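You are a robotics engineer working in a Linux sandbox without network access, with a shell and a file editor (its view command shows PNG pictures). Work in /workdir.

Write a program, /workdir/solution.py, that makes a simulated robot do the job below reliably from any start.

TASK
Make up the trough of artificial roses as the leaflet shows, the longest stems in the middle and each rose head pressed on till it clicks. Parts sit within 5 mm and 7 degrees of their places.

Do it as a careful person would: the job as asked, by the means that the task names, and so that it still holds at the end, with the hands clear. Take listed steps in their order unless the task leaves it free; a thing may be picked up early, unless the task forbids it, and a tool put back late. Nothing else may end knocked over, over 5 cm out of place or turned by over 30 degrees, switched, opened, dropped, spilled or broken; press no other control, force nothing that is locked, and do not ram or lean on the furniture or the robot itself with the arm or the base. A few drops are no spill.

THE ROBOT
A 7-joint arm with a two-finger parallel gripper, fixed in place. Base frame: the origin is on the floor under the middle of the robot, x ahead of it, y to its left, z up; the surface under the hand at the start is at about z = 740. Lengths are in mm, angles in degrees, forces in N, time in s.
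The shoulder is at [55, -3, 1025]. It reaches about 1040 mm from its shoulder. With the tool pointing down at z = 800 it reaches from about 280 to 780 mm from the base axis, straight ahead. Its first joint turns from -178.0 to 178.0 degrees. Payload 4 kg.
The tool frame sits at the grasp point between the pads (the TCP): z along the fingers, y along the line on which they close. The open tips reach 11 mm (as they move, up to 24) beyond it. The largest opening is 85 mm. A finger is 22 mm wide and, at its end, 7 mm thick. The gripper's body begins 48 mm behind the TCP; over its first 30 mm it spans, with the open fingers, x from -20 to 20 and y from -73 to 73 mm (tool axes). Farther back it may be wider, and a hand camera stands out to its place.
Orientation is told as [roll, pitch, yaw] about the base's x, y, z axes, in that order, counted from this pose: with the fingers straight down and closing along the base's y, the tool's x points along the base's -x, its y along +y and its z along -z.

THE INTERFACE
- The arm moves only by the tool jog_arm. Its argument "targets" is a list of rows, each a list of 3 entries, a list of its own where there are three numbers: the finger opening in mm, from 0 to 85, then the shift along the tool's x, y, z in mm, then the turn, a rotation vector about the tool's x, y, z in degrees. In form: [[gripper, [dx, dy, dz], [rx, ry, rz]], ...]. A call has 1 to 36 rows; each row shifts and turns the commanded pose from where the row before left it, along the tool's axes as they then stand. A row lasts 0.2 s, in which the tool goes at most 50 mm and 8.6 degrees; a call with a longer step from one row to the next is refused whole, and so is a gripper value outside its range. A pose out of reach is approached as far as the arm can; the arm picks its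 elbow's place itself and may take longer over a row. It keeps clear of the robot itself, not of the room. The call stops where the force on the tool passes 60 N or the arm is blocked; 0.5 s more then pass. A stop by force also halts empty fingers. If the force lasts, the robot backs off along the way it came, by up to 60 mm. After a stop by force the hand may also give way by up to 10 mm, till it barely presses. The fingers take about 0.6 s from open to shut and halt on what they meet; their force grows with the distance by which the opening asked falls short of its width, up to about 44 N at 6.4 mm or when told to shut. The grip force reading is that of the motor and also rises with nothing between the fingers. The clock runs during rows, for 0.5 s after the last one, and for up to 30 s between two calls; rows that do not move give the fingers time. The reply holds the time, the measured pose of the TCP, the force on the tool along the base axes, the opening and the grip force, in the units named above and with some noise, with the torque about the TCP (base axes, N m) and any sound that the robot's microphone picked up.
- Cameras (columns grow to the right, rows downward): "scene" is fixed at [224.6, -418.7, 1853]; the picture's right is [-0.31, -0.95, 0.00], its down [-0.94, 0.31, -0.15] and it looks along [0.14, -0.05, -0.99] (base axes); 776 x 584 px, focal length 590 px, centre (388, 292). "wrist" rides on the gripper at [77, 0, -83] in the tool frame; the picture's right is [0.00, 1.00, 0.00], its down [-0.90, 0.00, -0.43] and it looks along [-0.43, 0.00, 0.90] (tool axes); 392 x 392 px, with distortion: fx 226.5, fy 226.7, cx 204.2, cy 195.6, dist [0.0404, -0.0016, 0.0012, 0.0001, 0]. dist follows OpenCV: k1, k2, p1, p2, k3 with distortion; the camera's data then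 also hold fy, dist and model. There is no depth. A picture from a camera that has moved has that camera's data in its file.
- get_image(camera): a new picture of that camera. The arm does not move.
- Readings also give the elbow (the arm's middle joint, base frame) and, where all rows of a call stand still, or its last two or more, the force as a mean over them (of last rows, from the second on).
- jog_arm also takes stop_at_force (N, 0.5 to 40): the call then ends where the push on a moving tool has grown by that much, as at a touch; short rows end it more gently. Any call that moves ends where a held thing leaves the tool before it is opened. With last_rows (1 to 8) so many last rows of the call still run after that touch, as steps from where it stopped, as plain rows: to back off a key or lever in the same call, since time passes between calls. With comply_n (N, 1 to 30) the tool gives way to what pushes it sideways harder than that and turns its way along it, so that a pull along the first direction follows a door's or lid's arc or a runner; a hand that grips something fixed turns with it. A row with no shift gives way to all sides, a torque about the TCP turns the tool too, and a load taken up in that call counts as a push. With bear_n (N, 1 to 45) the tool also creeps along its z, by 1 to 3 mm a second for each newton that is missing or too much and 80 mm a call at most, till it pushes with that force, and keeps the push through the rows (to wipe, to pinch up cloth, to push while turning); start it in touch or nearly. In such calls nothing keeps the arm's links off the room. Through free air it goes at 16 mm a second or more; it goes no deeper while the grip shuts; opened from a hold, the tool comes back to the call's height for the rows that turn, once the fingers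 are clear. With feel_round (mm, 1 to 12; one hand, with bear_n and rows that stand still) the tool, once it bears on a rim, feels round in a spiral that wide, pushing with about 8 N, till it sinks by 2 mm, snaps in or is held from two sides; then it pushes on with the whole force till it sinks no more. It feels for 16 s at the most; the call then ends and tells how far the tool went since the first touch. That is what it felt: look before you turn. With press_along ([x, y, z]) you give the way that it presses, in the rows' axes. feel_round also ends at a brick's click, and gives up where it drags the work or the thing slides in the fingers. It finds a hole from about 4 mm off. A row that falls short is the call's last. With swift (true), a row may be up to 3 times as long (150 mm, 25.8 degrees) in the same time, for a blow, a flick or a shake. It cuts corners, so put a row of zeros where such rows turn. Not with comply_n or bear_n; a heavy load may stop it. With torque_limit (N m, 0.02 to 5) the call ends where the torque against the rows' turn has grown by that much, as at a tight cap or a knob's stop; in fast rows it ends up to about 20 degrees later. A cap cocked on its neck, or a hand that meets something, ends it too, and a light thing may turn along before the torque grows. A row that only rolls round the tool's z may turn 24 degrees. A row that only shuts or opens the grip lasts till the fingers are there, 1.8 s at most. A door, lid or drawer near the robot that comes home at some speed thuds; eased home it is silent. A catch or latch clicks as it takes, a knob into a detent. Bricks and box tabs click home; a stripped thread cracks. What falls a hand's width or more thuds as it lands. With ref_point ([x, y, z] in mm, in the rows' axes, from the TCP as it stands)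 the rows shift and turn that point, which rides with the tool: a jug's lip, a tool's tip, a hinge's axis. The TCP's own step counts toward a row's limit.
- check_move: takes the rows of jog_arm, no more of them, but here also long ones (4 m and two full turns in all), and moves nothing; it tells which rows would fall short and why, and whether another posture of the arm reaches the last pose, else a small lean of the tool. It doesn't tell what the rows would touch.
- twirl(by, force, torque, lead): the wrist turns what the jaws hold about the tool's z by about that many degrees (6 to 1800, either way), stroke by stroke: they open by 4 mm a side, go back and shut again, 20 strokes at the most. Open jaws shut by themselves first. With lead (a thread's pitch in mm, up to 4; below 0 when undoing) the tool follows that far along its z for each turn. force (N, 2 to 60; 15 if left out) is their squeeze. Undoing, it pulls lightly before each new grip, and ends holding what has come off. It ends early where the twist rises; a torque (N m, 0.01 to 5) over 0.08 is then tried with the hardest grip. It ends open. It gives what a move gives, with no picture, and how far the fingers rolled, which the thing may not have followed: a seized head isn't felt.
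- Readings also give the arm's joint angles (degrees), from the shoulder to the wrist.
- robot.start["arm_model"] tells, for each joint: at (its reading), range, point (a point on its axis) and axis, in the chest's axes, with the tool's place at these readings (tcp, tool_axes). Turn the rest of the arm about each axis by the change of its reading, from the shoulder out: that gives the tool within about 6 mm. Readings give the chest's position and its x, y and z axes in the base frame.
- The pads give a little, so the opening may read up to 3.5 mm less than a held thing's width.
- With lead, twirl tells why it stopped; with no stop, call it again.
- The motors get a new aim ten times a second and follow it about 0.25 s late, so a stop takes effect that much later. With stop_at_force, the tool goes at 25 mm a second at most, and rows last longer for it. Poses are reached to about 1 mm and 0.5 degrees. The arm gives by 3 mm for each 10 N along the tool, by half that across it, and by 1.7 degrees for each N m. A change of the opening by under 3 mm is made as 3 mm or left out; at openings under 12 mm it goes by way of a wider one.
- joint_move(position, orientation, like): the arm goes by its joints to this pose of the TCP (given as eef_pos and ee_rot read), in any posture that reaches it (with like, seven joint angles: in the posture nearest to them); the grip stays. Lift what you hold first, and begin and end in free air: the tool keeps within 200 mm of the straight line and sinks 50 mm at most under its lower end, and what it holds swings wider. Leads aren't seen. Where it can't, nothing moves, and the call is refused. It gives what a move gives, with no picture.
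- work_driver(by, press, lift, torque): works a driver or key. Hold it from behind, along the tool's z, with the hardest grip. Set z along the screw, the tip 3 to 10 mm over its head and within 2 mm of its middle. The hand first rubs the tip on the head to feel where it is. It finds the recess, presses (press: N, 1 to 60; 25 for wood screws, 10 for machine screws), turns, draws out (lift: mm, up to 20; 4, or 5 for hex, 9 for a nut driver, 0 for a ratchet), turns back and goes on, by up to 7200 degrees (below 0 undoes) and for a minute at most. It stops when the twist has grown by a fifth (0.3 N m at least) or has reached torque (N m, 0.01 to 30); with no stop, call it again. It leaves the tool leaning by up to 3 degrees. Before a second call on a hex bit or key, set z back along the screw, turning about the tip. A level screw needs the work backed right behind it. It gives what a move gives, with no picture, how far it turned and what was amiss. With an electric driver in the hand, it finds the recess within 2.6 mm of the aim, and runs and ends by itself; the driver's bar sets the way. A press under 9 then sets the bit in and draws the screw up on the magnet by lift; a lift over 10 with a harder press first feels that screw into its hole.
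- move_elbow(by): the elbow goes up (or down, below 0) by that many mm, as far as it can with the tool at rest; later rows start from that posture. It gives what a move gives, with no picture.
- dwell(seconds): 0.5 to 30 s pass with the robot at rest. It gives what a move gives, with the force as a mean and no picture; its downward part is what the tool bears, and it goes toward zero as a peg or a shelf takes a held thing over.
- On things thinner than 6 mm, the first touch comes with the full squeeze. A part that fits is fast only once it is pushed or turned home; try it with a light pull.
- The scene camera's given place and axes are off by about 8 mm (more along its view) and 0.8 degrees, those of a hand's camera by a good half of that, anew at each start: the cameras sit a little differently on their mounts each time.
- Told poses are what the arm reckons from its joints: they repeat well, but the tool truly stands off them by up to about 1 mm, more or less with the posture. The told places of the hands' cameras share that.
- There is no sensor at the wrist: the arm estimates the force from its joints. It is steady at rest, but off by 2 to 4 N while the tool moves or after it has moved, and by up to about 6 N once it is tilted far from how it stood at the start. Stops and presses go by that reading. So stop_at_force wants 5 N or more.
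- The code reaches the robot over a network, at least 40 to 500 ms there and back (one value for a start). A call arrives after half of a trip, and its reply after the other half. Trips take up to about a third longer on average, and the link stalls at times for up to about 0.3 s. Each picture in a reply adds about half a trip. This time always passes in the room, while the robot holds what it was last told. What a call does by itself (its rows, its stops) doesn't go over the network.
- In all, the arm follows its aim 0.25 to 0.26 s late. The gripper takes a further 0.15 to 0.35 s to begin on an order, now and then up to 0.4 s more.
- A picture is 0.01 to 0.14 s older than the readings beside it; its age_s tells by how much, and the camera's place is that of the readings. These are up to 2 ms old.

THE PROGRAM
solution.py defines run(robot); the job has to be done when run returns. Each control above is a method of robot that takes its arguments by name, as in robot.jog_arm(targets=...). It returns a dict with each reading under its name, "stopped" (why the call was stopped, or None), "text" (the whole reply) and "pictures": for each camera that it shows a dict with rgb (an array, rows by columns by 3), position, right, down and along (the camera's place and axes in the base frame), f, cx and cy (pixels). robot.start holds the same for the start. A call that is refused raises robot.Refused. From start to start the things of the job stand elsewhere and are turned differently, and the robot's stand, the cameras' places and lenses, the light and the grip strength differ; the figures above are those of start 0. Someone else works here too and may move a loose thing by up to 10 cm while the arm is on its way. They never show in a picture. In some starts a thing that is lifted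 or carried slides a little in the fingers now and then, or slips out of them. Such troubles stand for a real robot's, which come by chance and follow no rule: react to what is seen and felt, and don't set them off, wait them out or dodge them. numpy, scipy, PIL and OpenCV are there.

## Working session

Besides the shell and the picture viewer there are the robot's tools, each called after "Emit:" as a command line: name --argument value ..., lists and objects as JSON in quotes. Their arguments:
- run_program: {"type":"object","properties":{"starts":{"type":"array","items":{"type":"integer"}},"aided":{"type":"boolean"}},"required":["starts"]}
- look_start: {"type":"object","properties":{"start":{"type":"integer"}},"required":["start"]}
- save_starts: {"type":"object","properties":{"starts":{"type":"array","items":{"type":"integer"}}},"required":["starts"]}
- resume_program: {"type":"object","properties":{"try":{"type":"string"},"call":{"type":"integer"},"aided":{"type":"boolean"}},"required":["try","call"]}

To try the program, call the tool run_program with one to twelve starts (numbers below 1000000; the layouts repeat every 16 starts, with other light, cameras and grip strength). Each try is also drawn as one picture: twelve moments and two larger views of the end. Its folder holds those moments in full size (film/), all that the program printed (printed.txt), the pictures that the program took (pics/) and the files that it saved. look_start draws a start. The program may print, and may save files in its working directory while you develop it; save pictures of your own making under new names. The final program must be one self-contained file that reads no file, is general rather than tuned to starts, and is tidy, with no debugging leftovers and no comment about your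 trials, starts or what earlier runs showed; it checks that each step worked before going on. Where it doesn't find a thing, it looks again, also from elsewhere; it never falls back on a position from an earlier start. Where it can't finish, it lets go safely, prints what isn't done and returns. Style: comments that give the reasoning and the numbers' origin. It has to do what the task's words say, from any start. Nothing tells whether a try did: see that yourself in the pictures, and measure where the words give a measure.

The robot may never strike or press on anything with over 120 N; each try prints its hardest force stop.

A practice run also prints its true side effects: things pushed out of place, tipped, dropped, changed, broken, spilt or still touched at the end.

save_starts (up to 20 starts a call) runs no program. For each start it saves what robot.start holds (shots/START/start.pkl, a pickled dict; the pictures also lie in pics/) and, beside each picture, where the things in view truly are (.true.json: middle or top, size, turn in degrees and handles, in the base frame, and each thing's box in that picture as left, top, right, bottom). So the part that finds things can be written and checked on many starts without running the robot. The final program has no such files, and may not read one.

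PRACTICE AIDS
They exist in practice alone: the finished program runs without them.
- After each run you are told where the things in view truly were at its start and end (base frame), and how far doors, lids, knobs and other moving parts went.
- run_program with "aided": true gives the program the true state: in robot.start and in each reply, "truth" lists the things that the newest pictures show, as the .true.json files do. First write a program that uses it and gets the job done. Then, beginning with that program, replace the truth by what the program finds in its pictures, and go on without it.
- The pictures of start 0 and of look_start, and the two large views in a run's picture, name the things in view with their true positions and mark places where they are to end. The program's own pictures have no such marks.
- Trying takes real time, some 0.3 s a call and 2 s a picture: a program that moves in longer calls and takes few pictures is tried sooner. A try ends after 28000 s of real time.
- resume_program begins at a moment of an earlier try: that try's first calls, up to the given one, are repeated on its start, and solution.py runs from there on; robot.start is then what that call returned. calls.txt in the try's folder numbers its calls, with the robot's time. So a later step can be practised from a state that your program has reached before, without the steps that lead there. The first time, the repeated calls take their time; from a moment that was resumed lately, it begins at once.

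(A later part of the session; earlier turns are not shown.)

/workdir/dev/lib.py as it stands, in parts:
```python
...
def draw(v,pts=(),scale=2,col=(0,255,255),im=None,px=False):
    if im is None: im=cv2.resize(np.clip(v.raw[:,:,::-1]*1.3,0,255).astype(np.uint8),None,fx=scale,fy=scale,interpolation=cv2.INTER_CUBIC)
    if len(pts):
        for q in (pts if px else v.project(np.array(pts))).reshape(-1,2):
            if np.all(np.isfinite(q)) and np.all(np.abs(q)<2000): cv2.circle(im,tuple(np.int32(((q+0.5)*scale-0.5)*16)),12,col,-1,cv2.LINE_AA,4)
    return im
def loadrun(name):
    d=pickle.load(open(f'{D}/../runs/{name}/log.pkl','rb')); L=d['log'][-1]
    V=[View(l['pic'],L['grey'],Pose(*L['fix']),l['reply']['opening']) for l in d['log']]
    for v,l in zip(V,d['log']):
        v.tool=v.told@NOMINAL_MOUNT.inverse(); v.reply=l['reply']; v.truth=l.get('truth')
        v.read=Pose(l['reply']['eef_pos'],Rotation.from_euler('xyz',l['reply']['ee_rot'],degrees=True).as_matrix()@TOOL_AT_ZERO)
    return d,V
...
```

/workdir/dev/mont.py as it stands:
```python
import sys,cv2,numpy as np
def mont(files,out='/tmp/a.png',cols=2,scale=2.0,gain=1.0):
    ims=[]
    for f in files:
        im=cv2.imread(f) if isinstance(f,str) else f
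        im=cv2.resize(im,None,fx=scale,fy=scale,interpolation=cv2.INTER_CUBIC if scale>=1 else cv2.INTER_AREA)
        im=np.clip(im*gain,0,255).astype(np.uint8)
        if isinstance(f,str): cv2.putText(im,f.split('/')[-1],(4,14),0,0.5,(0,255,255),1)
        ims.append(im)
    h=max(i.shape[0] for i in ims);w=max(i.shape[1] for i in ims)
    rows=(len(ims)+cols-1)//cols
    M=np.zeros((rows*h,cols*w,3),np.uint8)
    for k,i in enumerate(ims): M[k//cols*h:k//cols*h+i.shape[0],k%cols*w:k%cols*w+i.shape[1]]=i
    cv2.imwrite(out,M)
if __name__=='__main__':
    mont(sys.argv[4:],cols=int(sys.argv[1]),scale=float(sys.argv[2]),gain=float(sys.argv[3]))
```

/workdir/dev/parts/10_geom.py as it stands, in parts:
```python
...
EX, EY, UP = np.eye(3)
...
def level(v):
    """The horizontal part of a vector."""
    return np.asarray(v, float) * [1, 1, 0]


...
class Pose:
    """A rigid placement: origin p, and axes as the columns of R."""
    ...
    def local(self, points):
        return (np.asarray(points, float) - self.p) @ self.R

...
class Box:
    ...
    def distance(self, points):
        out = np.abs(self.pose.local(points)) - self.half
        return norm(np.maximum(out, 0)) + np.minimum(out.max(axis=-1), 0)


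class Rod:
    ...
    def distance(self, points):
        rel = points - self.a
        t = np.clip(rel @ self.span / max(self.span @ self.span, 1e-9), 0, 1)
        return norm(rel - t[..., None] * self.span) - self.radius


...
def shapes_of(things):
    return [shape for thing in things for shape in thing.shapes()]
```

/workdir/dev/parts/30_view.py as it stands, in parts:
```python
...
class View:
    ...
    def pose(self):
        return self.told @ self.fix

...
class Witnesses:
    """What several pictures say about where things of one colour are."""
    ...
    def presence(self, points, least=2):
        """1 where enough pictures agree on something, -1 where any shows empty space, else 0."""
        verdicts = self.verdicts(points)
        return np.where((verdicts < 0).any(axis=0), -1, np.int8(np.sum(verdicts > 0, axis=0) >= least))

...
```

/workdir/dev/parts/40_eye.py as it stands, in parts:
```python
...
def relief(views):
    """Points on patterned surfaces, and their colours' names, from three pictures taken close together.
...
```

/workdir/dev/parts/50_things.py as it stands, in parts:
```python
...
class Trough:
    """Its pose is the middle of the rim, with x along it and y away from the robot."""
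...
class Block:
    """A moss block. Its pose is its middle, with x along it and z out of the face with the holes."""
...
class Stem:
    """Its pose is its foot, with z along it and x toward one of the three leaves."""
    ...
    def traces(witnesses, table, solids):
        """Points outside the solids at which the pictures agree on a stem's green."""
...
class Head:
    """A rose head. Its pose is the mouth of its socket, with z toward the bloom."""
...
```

Emit:
run_program --starts '[0,4,8]' --aided true

```text
start 0: the program ran to its end; ended at 115 s after 80 calls; force stops 0; side effects: none; picture: runs/013_start0/film.png
truly, at the start (base frame, mm): moss block middle [416.0, -408.0, 774.0], turned -107.0 degrees; moss block middle [447.0, -653.0, 774.0], turned -135.0 degrees; short stem middle [530.0, -183.0, 815.0], turned -135.0 degrees; medium stem middle [585.0, -237.0, 831.0], turned -135.0 degrees; long stem middle [590.0, -349.0, 845.0], turned -135.0 degrees; long stem middle [532.0, -290.0, 846.0], turned -135.0 degrees; medium stem middle [642.0, -294.0, 831.0], turned -135.0 degrees; short stem middle [476.0, -236.0, 815.0], turned -135.0 degrees; yellow rose head middle [219.0, -601.0, 787.0], turned -135.0 degrees; pink rose head middle [223.0, -711.0, 787.0], turned -135.0 degrees; white rose head middle [163.0, -545.0, 787.0], turned -135.0 degrees; white rose head middle [166.0, -654.0, 787.0], turned -135.0 degrees; pink rose head middle [109.0, -598.0, 787.0], turned -135.0 degrees; yellow rose head middle [276.0, -658.0, 787.0], turned -135.0 degrees; flower kit board middle [414.0, -484.0, 758.0], turned -135.0 degrees; flower trough middle [450.0, -521.0, 772.0], turned -135.0 degrees
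truly, at the end (base frame, mm): moss block middle [416.0, -408.0, 774.0], turned -107.0 degrees; moss block middle [447.0, -653.0, 774.0], turned -135.0 degrees; short stem middle [530.0, -183.0, 815.0], turned -135.0 degrees; medium stem middle [585.0, -237.0, 831.0], turned -135.0 degrees; long stem middle [590.0, -349.0, 845.0], turned -135.0 degrees; long stem middle [532.0, -290.0, 846.0], turned -135.0 degrees; medium stem middle [642.0, -294.0, 831.0], turned -135.0 degrees; short stem middle [476.0, -236.0, 815.0], turned -135.0 degrees; pink rose head middle [223.0, -711.0, 787.0], turned -135.0 degrees; white rose head middle [163.0, -545.0, 787.0], turned -135.0 degrees; white rose head middle [166.0, -654.0, 787.0], turned -135.0 degrees; pink rose head middle [109.0, -598.0, 787.0], turned -135.0 degrees; yellow rose head middle [276.0, -658.0, 787.0], turned -135.0 degrees; flower trough middle [450.0, -521.0, 772.0], turned -135.0 degrees; flower kit board middle [414.0, -484.0, 758.0], turned -135.0 degrees; leaflet middle [446.0, -932.0, 873.0], turned -143.0 degrees
Traceback (most recent call last):
  File "solution.py", line 1523, in run
    _run(Counted(robot))
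    ~~~~^^^^^^^^^^^^^^^^
  File "solution.py", line 1463, in run
    thing = next(t for t in job.scene.loose if kind in t.name)
StopIteration

pics 31 calls 80 cpu 19 wall 138 clock 115.3

start 4: the program ran to its end; ended at 143 s after 88 calls; force stops 0; side effects: none; picture: runs/013_start4/film.png
truly, at the start (base frame, mm): moss block middle [368.0, -354.0, 774.0], turned -44.0 degrees; moss block middle [640.0, -504.0, 770.0], turned 101.0 degrees; short stem middle [565.0, -77.0, 815.0], turned -135.0 degrees; medium stem middle [621.0, -131.0, 831.0], turned -135.0 degrees; long stem middle [751.0, -266.0, 758.0], turned -116.0 degrees; long stem middle [568.0, -184.0, 846.0], turned -135.0 degrees; medium stem middle [707.0, -220.0, 767.0], turned -14.0 degrees; short stem middle [491.0, -143.0, 764.0], turned 22.0 degrees; yellow rose head middle [254.0, -495.0, 787.0], turned -135.0 degrees; pink rose head middle [258.0, -605.0, 787.0], turned -135.0 degrees; white rose head middle [198.0, -438.0, 787.0], turned -135.0 degrees; white rose head middle [201.0, -548.0, 787.0], turned -135.0 degrees; pink rose head middle [145.0, -491.0, 787.0], turned -135.0 degrees; yellow rose head middle [311.0, -552.0, 787.0], turned -135.0 degrees
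truly, at the end (base frame, mm): moss block middle [303.0, -329.0, 774.0], turned -29.0 degrees; moss block middle [644.0, -496.0, 765.0], turned 95.0 degrees; short stem middle [419.0, -12.0, 815.0], turned -120.0 degrees; medium stem middle [492.0, -52.0, 830.0], turned -114.0 degrees; long stem middle [668.0, -153.0, 758.0], turned -133.0 degrees; long stem middle [448.0, -111.0, 846.0], turned -120.0 degrees; medium stem middle [609.0, -109.0, 767.0], turned -29.0 degrees; short stem middle [363.0, -97.0, 764.0], turned 38.0 degrees; yellow rose head middle [228.0, -495.0, 787.0], turned -120.0 degrees; pink rose head middle [260.0, -600.0, 787.0], turned -120.0 degrees; white rose head middle [190.0, -560.0, 787.0], turned -120.0 degrees; pink rose head middle [121.0, -520.0, 787.0], turned -120.0 degrees; yellow rose head middle [297.0, -535.0, 787.0], turned -120.0 degrees; flower kit board middle [385.0, -332.0, 758.0], turned -120.0 degrees; flower trough middle [431.0, -359.0, 772.0], turned -120.0 degrees
Traceback (most recent call last):
  File "solution.py", line 1523, in run
    _run(Counted(robot))
    ~~~~^^^^^^^^^^^^^^^^
  File "solution.py", line 1464, in run
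    job.scene.inspect(thing)
    ~~~~~~~~~~~~~~~~~^^^^^^^
  File "solution.py", line 1333, in inspect
    self.measure(thing, views)
    ~~~~~~~~~~~~^^^^^^^^^^^^^^
  File "solution.py", line 1506, in measure
    q = _measure(self, thing, views, *a, **k)
  File "solution.py", line 1320, in measure
    raise Setback(f"the {thing.name} is not where it was")
<run_path>.Setback: the short stem is not where it was

pics 33 calls 88 cpu 24 wall 185 clock 142.8

start 8: the program ran to its end; ended at 89 s after 70 calls; force stops 0; side effects: none; picture: runs/013_start8/film.png
truly, at the start (base frame, mm): moss block middle [409.0, -344.0, 774.0], turned -150.0 degrees; moss block middle [447.0, -582.0, 774.0], turned -135.0 degrees; short stem middle [530.0, -113.0, 815.0], turned -135.0 degrees; medium stem middle [585.0, -167.0, 831.0], turned -135.0 degrees; long stem middle [717.0, -339.0, 764.0], turned 69.0 degrees; long stem middle [532.0, -219.0, 846.0], turned -135.0 degrees; medium stem middle [693.0, -235.0, 767.0], turned -20.0 degrees; short stem middle [477.0, -166.0, 815.0], turned -135.0 degrees; yellow rose head middle [219.0, -530.0, 787.0], turned -135.0 degrees; pink rose head middle [223.0, -640.0, 787.0], turned -135.0 degrees; white rose head middle [163.0, -474.0, 787.0], turned -135.0 degrees; white rose head middle [166.0, -583.0, 787.0], turned -135.0 degrees; pink rose head middle [109.0, -527.0, 787.0], turned -135.0 degrees; yellow rose head middle [276.0, -587.0, 787.0], turned -135.0 degrees; flower kit board middle [414.0, -414.0, 758.0], turned -135.0 degrees
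truly, at the end (base frame, mm): moss block middle [409.0, -344.0, 774.0], turned -150.0 degrees; moss block middle [447.0, -582.0, 774.0], turned -135.0 degrees; short stem middle [530.0, -113.0, 815.0], turned -135.0 degrees; medium stem middle [585.0, -167.0, 831.0], turned -135.0 degrees; long stem middle [717.0, -339.0, 764.0], turned 69.0 degrees; long stem middle [532.0, -219.0, 846.0], turned -135.0 degrees; medium stem middle [693.0, -235.0, 767.0], turned -20.0 degrees; short stem middle [477.0, -166.0, 815.0], turned -135.0 degrees; yellow rose head middle [219.0, -530.0, 787.0], turned -135.0 degrees; pink rose head middle [223.0, -640.0, 787.0], turned -135.0 degrees; white rose head middle [163.0, -474.0, 787.0], turned -135.0 degrees; white rose head middle [166.0, -583.0, 787.0], turned -135.0 degrees; pink rose head middle [109.0, -527.0, 787.0], turned -135.0 degrees; yellow rose head middle [276.0, -587.0, 787.0], turned -135.0 degrees; flower kit board middle [414.0, -414.0, 758.0], turned -135.0 degrees; flower trough middle [450.0, -451.0, 772.0], turned -135.0 degrees
pics 24 calls 70 cpu 9 wall 105 clock 88.6
```

```bash
cd /workdir; for d in runs/013*; do echo $d; cat $d/notes.txt; done
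```

```text
runs/013_start0
[6|p0] move_elbow None [-1.  0.  1.] [204.3, -629.3, 1106.5] 85.2 []
[19|p6] move_elbow None [-0. -0.  0.] [439.5, -368.2, 1127.2] 85.2 []
[21|p6] move_elbow None [ 0. -0.  2.] [572.0, -269.5, 1121.9] 85.2 []
[28|p9] move_elbow None [-2.  0.  0.] [493.6, -373.1, 1049.0] 85.2 []
[47|p16] move_elbow None [-1.  1.  0.] [466.8, -437.2, 1095.8] 85.2 []
[51|p17] move_elbow None [-0.  3.  0.] [233.0, -492.1, 1037.6] 85.2 []
[55|p18] move_elbow None [ 1.  1. -0.] [420.5, -411.4, 1094.3] 85.2 []
[70|p25] move_elbow None [ 3.  0. -0.] [450.5, -361.1, 993.4] 85.2 []
[75|p28] survey table 739.8 missing ['short stem', 'medium stem', 'long stem', 'long stem', 'medium stem', 'short stem', 'pink rose head'] 
    trough err[ 0.3 -0.7 -0.2] t0.0/0 
    moss block err[ 1.8 -1.1 -2.9] t2.3/0 
    moss block err[ 1.3 -0.2  1.5] t2.1/0 
    yellow rose head err[-3.8 -6.9 -0.2] t0.0/0 
    pink rose head err[-5.1  0.4 -0.2] t0.0/0 
    white rose head err[-2.3  0.8 -0.2] t0.0/0 
    white rose head err[-2.  -4.8 -0.2] t0.0/0 
    yellow rose head err[ 0.5 16.2 -0.2] t0.0/0 
    white rose head err[-7.390e+01  5.697e+02 -2.000e-01] t0.0/0 
    white rose head err[ 3.518e+02  3.493e+02 -2.000e-01] t0.0/0 
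    white rose head!!yellow rose head err[ 3.625e+02  3.588e+02 -2.000e-01] t0.0/0
[77|p28] move_elbow None [-2.  0. -1.] [491.2, -548.0, 922.6] 85.2 []
[80|p30] measure 1 [29, 30] moss block err[ 1.1 -0.1 -0.6] t2.3/0 q0.79 moved 2.6
runs/013_start4
[5|p0] move_elbow None [ 0. -1.  0.] [193.9, -554.5, 1100.2] 85.1 []
[13|p3] move_elbow None [-1. -0.  0.] [416.7, -326.3, 1128.4] 85.1 []
[20|p6] move_elbow None [-1.  1. -0.] [612.9, -137.4, 1134.1] 85.1 []
[27|p9] move_elbow None [-0.  0.  0.] [571.2, -240.3, 1059.9] 85.1 []
[30|p10] move_elbow None [ 0.  1. -0.] [515.0, -342.1, 1064.3] 85.1 []
[32|p10] move_elbow None [ 0.  1. -0.] [434.2, -486.6, 1070.6] 85.1 []
[39|p12] move_elbow None [1. 1. 0.] [643.0, -261.7, 1046.4] 85.1 []
[69|p25] move_elbow None [0. 0. 0.] [417.8, -279.3, 1018.2] 85.1 []
[74|p28] survey table 739.3 missing ['medium stem', 'medium stem', 'pink rose head', 'yellow rose head'] 
    trough err[-1.1 -0.4 -0.7] t0.0/0 
    moss block err[ 0.5 -1.5 -2.7] t2.8/4 
    moss block err[ 0.6  0.3 -0.1] t3.7/0 
    short stem err[-1.6 -1.8 -2.7] t77.1/78 
    long stem err[-0.2 -3.5  2.7] t100.8/101 
    long stem err[-3.9  2.4 -0.6] t1.9/2 
    short stem!!medium stem err[ -7.5 -26.9  -2.8] t89.9/90 
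    pink rose head err[ 5.9  1.9 -0.7] t0.0/0 
    white rose head err[ 4.   4.3 -0.7] t0.0/0 
    yellow rose head err[ 1.8  3.9 -0.7] t0.0/0 
    white rose head err[ 3.3 -1.5 -0.7] t0.0/0 
    white rose head err[-108.8  474.7   -0.7] t0.0/0 
    white rose head err[-94.1 410.5  -0.7] t0.0/0 
    white rose head err[366.2 365.7  -0.7] t0.0/0 
    white rose head!!yellow rose head err[354.1 379.   -0.7] t0.0/0
[76|p28] move_elbow None [ 1.  0. -0.] [628.7, -414.2, 940.4] 85.1 []
[79|p29] move_elbow None [-1.  1. -1.] [654.1, -406.2, 909.2] 85.1 []
[80|p30] measure 1 [29, 30] moss block err[-0.7  0.5 -0.7] t3.2/4 q0.66 moved 3.1
[82|p30] move_elbow None [ 0.  1. -1.] [616.1, -204.7, 915.6] 85.1 []
[88|p32] measure FAILED 2 [31, 32] short stem!!long stem err[ 41.4 -33.8 -84.7] t77.1/4
runs/013_start8
[2|p-1] move_elbow None [-2.  2. -0.] [539.4, -33.6, 1109.8] 85.2 []
[23|p7] move_elbow None [-2.  1.  0.] [577.3, -169.5, 1134.7] 85.2 []
[42|p14] move_elbow None [-0.  2.  1.] [182.5, -525.6, 997.2] 85.2 []
[47|p17] survey table 739.4 missing [] 
    trough err[-0.9  0.9 -0.6] t0.0/0 
    moss block err[-0.8  1.  -0.4] t2.5/0 
    moss block err[-0.4 -0.2 -1.3] t2.8/0 
    long stem err[-2.8  2.7 -3.7] t1.6/2 
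    long stem err[-1.3  0.1 -3.3] t101.8/101 
    medium stem err[-2.6 -1.3 -1.5] t74.2/74 
    medium stem err[-2.8  2.9 -0.5] t2.1/2 
    short stem err[-3.8  3.7  0.7] t0.2/0 
    short stem err[-3.8  3.6  1.7] t0.4/0 
    pink rose head err[ 2.3 -1.7 -0.6] t0.0/0 
    pink rose head err[-2.6 -1.3 -0.6] t0.0/0 
    white rose head err[-1.7 -3.9 -0.6] t0.0/0 
    yellow rose head err[-1.4 -1.6 -0.6] t0.0/0 
    yellow rose head err[-0.8 -2.2 -0.6] t0.0/0 
    white rose head err[ 1.  -1.4 -0.6] t0.0/0
[49|p17] move_elbow None [-1.  0. -2.] [298.8, -374.3, 928.6] 85.2 []
[52|p18] move_elbow None [-2. -1. -1.] [356.4, -343.0, 934.5] 85.2 []
[54|p18] move_elbow None [-2.  1.  2.] [428.3, -302.9, 940.3] 85.2 []
[55|p19] measure 1 [18, 19] moss block err[-0.8 -1.1  0.1] t1.4/0 q0.87 moved 2.2
[57|p19] move_elbow None [-1.  0.  1.] [425.7, -306.8, 939.8] 85.2 []
[59|p19] move_elbow None [-0.  1.  1.] [422.4, -313.3, 940.2] 85.2 []
[62|p21] measure 2 [20, 21] long stem err[-4.   1.7 -3.7] t1.6/2 q0.92 moved 1.8
[64|p21] move_elbow None [-0. -0. -0.] [272.8, -353.3, 918.3] 85.2 []
[66|p21] move_elbow None [-0.  3.  1.] [21.6, -549.6, 865.7] 85.2 []
[69|p22] move_elbow None [-2.  1.  1.] [47.6, -475.8, 874.0] 85.2 []
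[70|p23] measure 3 [22, 23] pink rose head err[-0.1 -0.1 -0.6] t0.0/0 q0.95 moved 2.8
```

```bash
cd /workdir; python3 - <<'E'
import sys,time; sys.path.insert(0,'/workdir/dev')
from lib import *
d,V=loadrun('013_start0')
ims=[draw(v,scale=1) for v in V[:24]]
for i,im in enumerate(ims): cv2.putText(im,str(i),(5,20),0,0.7,(0,255,255),2)
mont([ims[i] for i in (0,1,4,7,10,11,12,13,14,15,20,23)],cols=4,scale=1)
E
```

```text
(no output)
```

View /tmp/a.png

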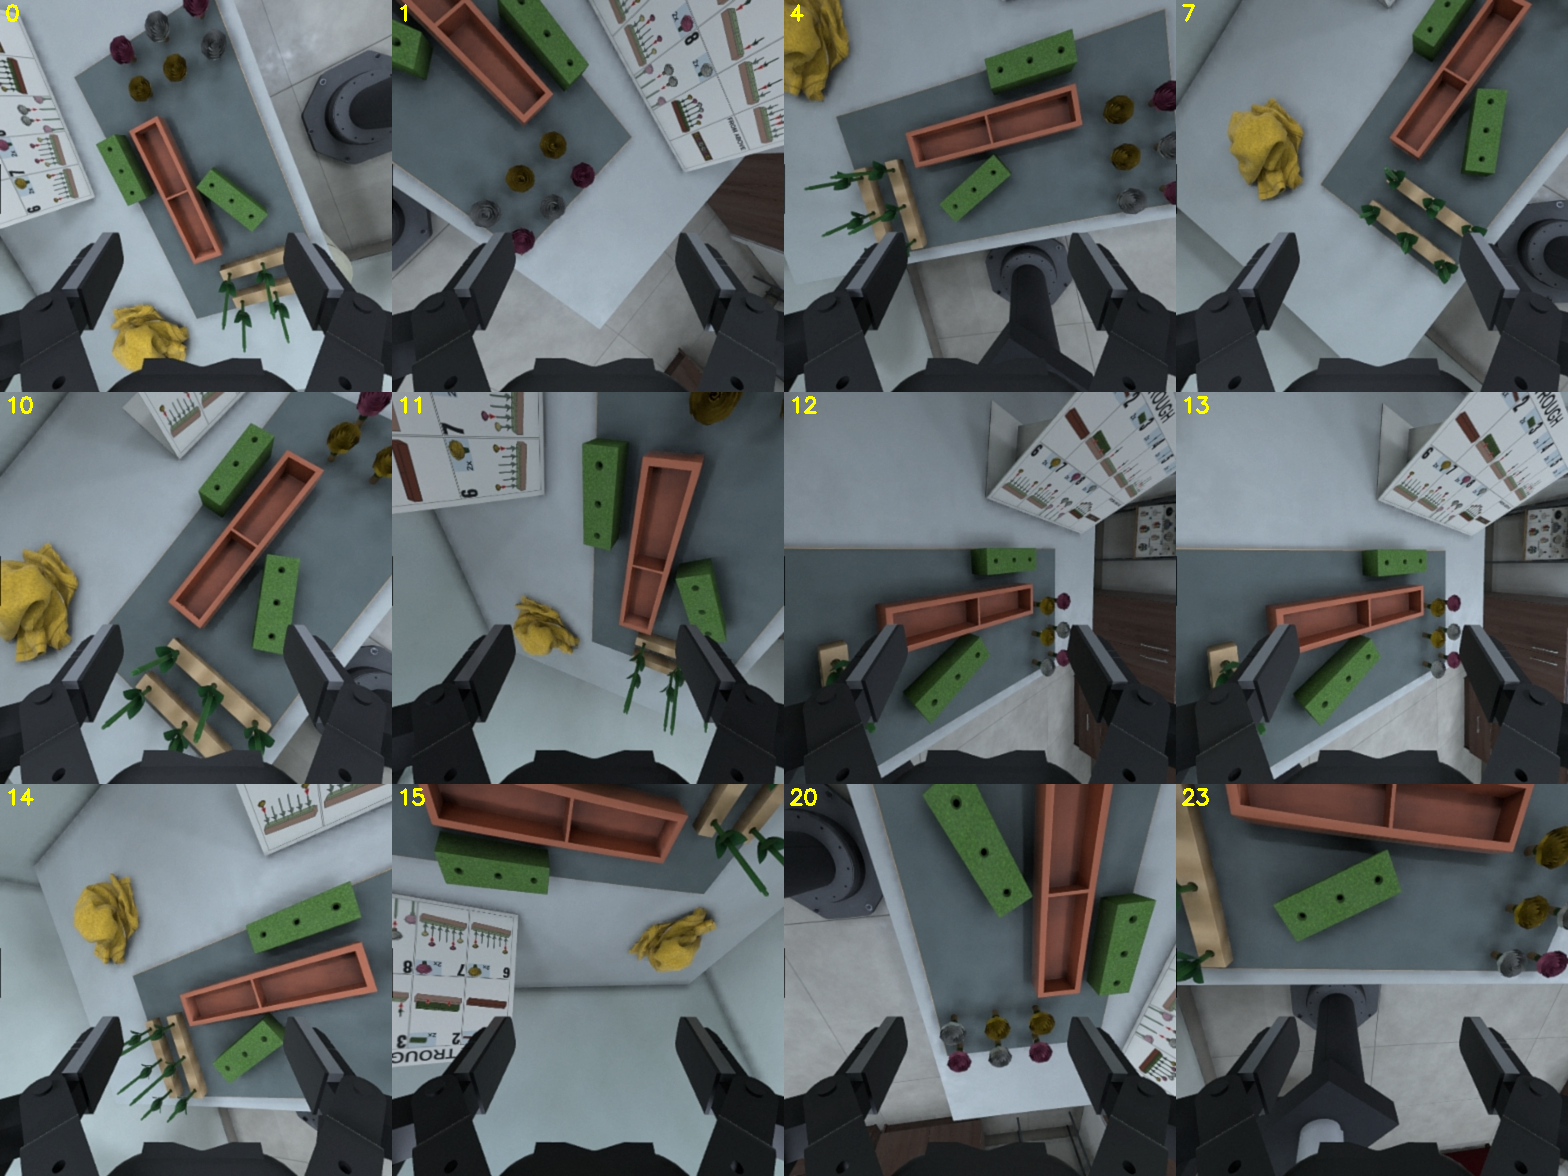

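```bash
cd /workdir; cat >> dev/lib.py <<'E'
def thing_of(s):
    k,p,R,x=s; P=Pose(p,R)
    return Trough(P) if k=='Trough' else Block(P) if k=='Block' else Stem(P,x) if k=='Stem' else Head(P,x)
def topmap(K,sets,size=(700,500),scale=1):
    im=np.zeros((size[1]*2*scale//1,size[0]*2*scale//1,3),np.uint8)
    for pts,col in sets:
        for q in K.local(pts): cv2.circle(im,(int((q[0]+size[0])*scale),int((size[1]-q[1])*scale)),1,col,-1)
    return im
E
python3 - <<'E'
import sys,time; sys.path.insert(0,'/workdir/dev')
from lib import *
ims=[]
for s in (0,8):
    d,V=loadrun(f'013_start{s}')
    S=[f for f in d['fits'] if 'survey' in f][0]; T=[thing_of(x) for x in S['survey']]
    K=Pose(level(T[0].pose.p)+740*UP,T[0].pose.R)
    ov=[V[i] for i in (0,1,4,7)]
    sol=shapes_of(T[:3])
    W=Witnesses(ov,'stem'); tr=Stem.traces(W,740,sol); t3=tr[W.presence(tr,3)>0]
    R=[relief(V[i:i+3]) for i in (1,4,7)]; P=np.vstack([r[0] for r in R]); C=np.concatenate([r[1] for r in R])
    g=P[(C=='green')&(P[:,2]>735)]; g=g[distance(sol,g)>10]
    print(len(tr),len(t3),len(g))
    ims.append(topmap(K,[(S['clutter'],(90,90,90)),(tr,(0,0,255)),(t3,(0,255,0)),(g,(255,255,0))]))
mont(ims,cols=2,scale=0.6)
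E
```

```text
43085 25808 2080
66369 18347 539
```

View /tmp/a.png

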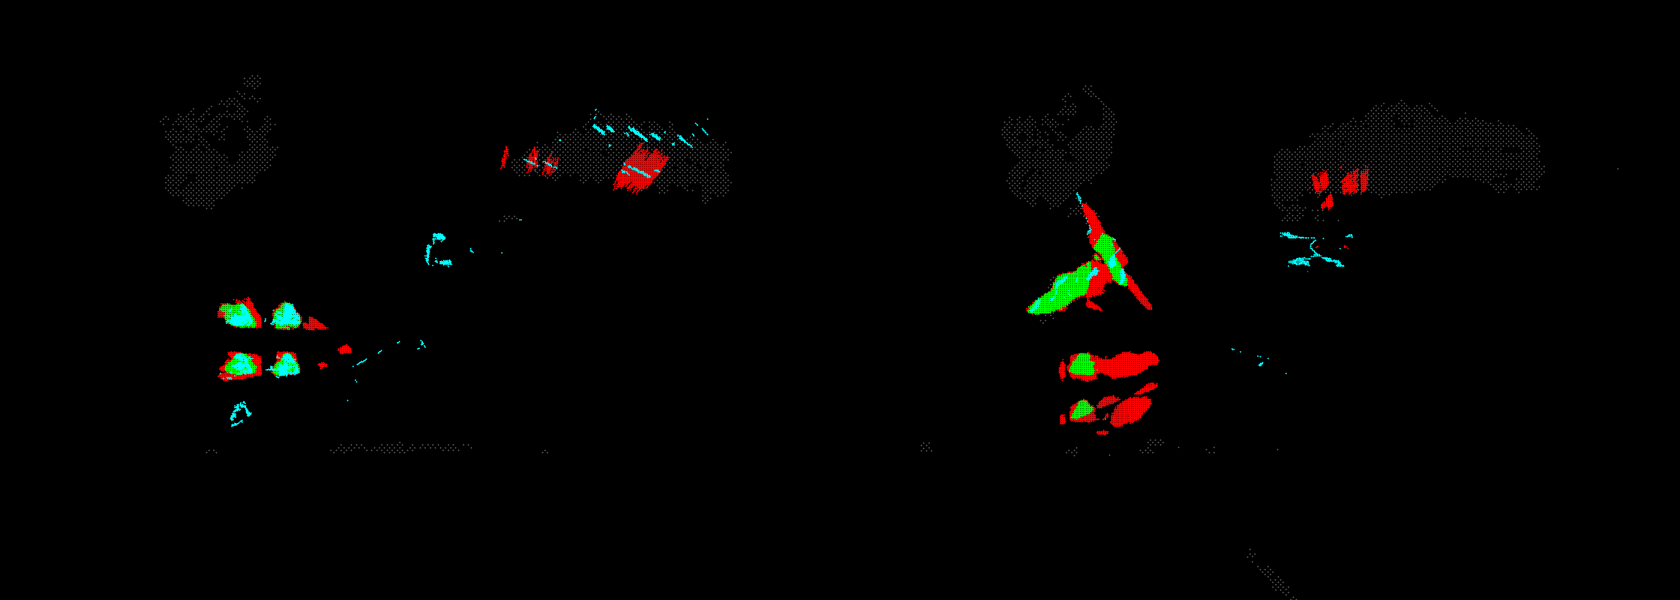

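```bash
cd /workdir; python3 - <<'E'
import sys,time; sys.path.insert(0,'/workdir/dev')
from lib import *
d,V=loadrun('013_start4')
for i,v in enumerate(V):
    t=[x for x in v.truth if 'trough' in x['name'] or 'board' in x['name']]
    if i>24: print(i,v.reply['clock'],v.tool.p.round(),[(x['name'][-6:],x['centre'],x['yaw']) for x in t])
ims=[draw(v,scale=1) for v in V]
for i,im in enumerate(ims): cv2.putText(im,str(i),(5,20),0,0.7,(0,255,255),2)
mont([ims[i] for i in (10,11,12,13,29,30,31,32)],cols=4,scale=1)
E
tail -12 runs/013_start4/calls.txt; grep -l "" runs/*start4/printed.txt
```

```text
25 107.2 [ 382. -269. 1026.] [(' board', [449.0, -378.0, 758.0], -135.0), ('trough', [486.0, -415.0, 772.0], -135.0)]
26 113.1 [ 417. -279. 1018.] [(' board', [449.0, -378.0, 758.0], -135.0), ('trough', [486.0, -415.0, 772.0], -135.0)]
27 114.6 [ 373. -284. 1018.] [(' board', [449.0, -378.0, 758.0], -135.0), ('trough', [486.0, -415.0, 772.0], -135.0)]
28 116.3 [ 412. -235. 1017.] [(' board', [449.0, -378.0, 758.0], -135.0), ('trough', [486.0, -415.0, 772.0], -135.0)]
29 121.5 [ 628. -414.  940.] [('trough', [486.0, -415.0, 772.0], -135.0), (' board', [449.0, -378.0, 758.0], -135.0)]
30 126.3 [ 654. -406.  909.] [('trough', [486.0, -415.0, 772.0], -135.0), (' board', [449.0, -378.0, 758.0], -135.0)]
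31 132.8 [529. -46. 892.] [(' board', [418.0, -276.0, 758.0], -122.0), ('trough', [463.0, -304.0, 772.0], -122.0)]
32 142.8 [ 385. -223.  900.] [(' board', [385.0, -332.0, 758.0], -120.0), ('trough', [431.0, -359.0, 772.0], -120.0)]
77 121.7 s get_image
78 125.2 s jog_arm
79 126.3 s move_elbow
80 126.5 s get_image
81 129.4 s jog_arm
82 130.5 s move_elbow
83 132.8 s jog_arm
84 133.1 s get_image
85 136.1 s jog_arm
86 139.6 s jog_arm
87 142.8 s jog_arm
88 143.0 s get_image
runs/007_start4/printed.txt
runs/010_start4/printed.txt
runs/013_start4/printed.txt
```

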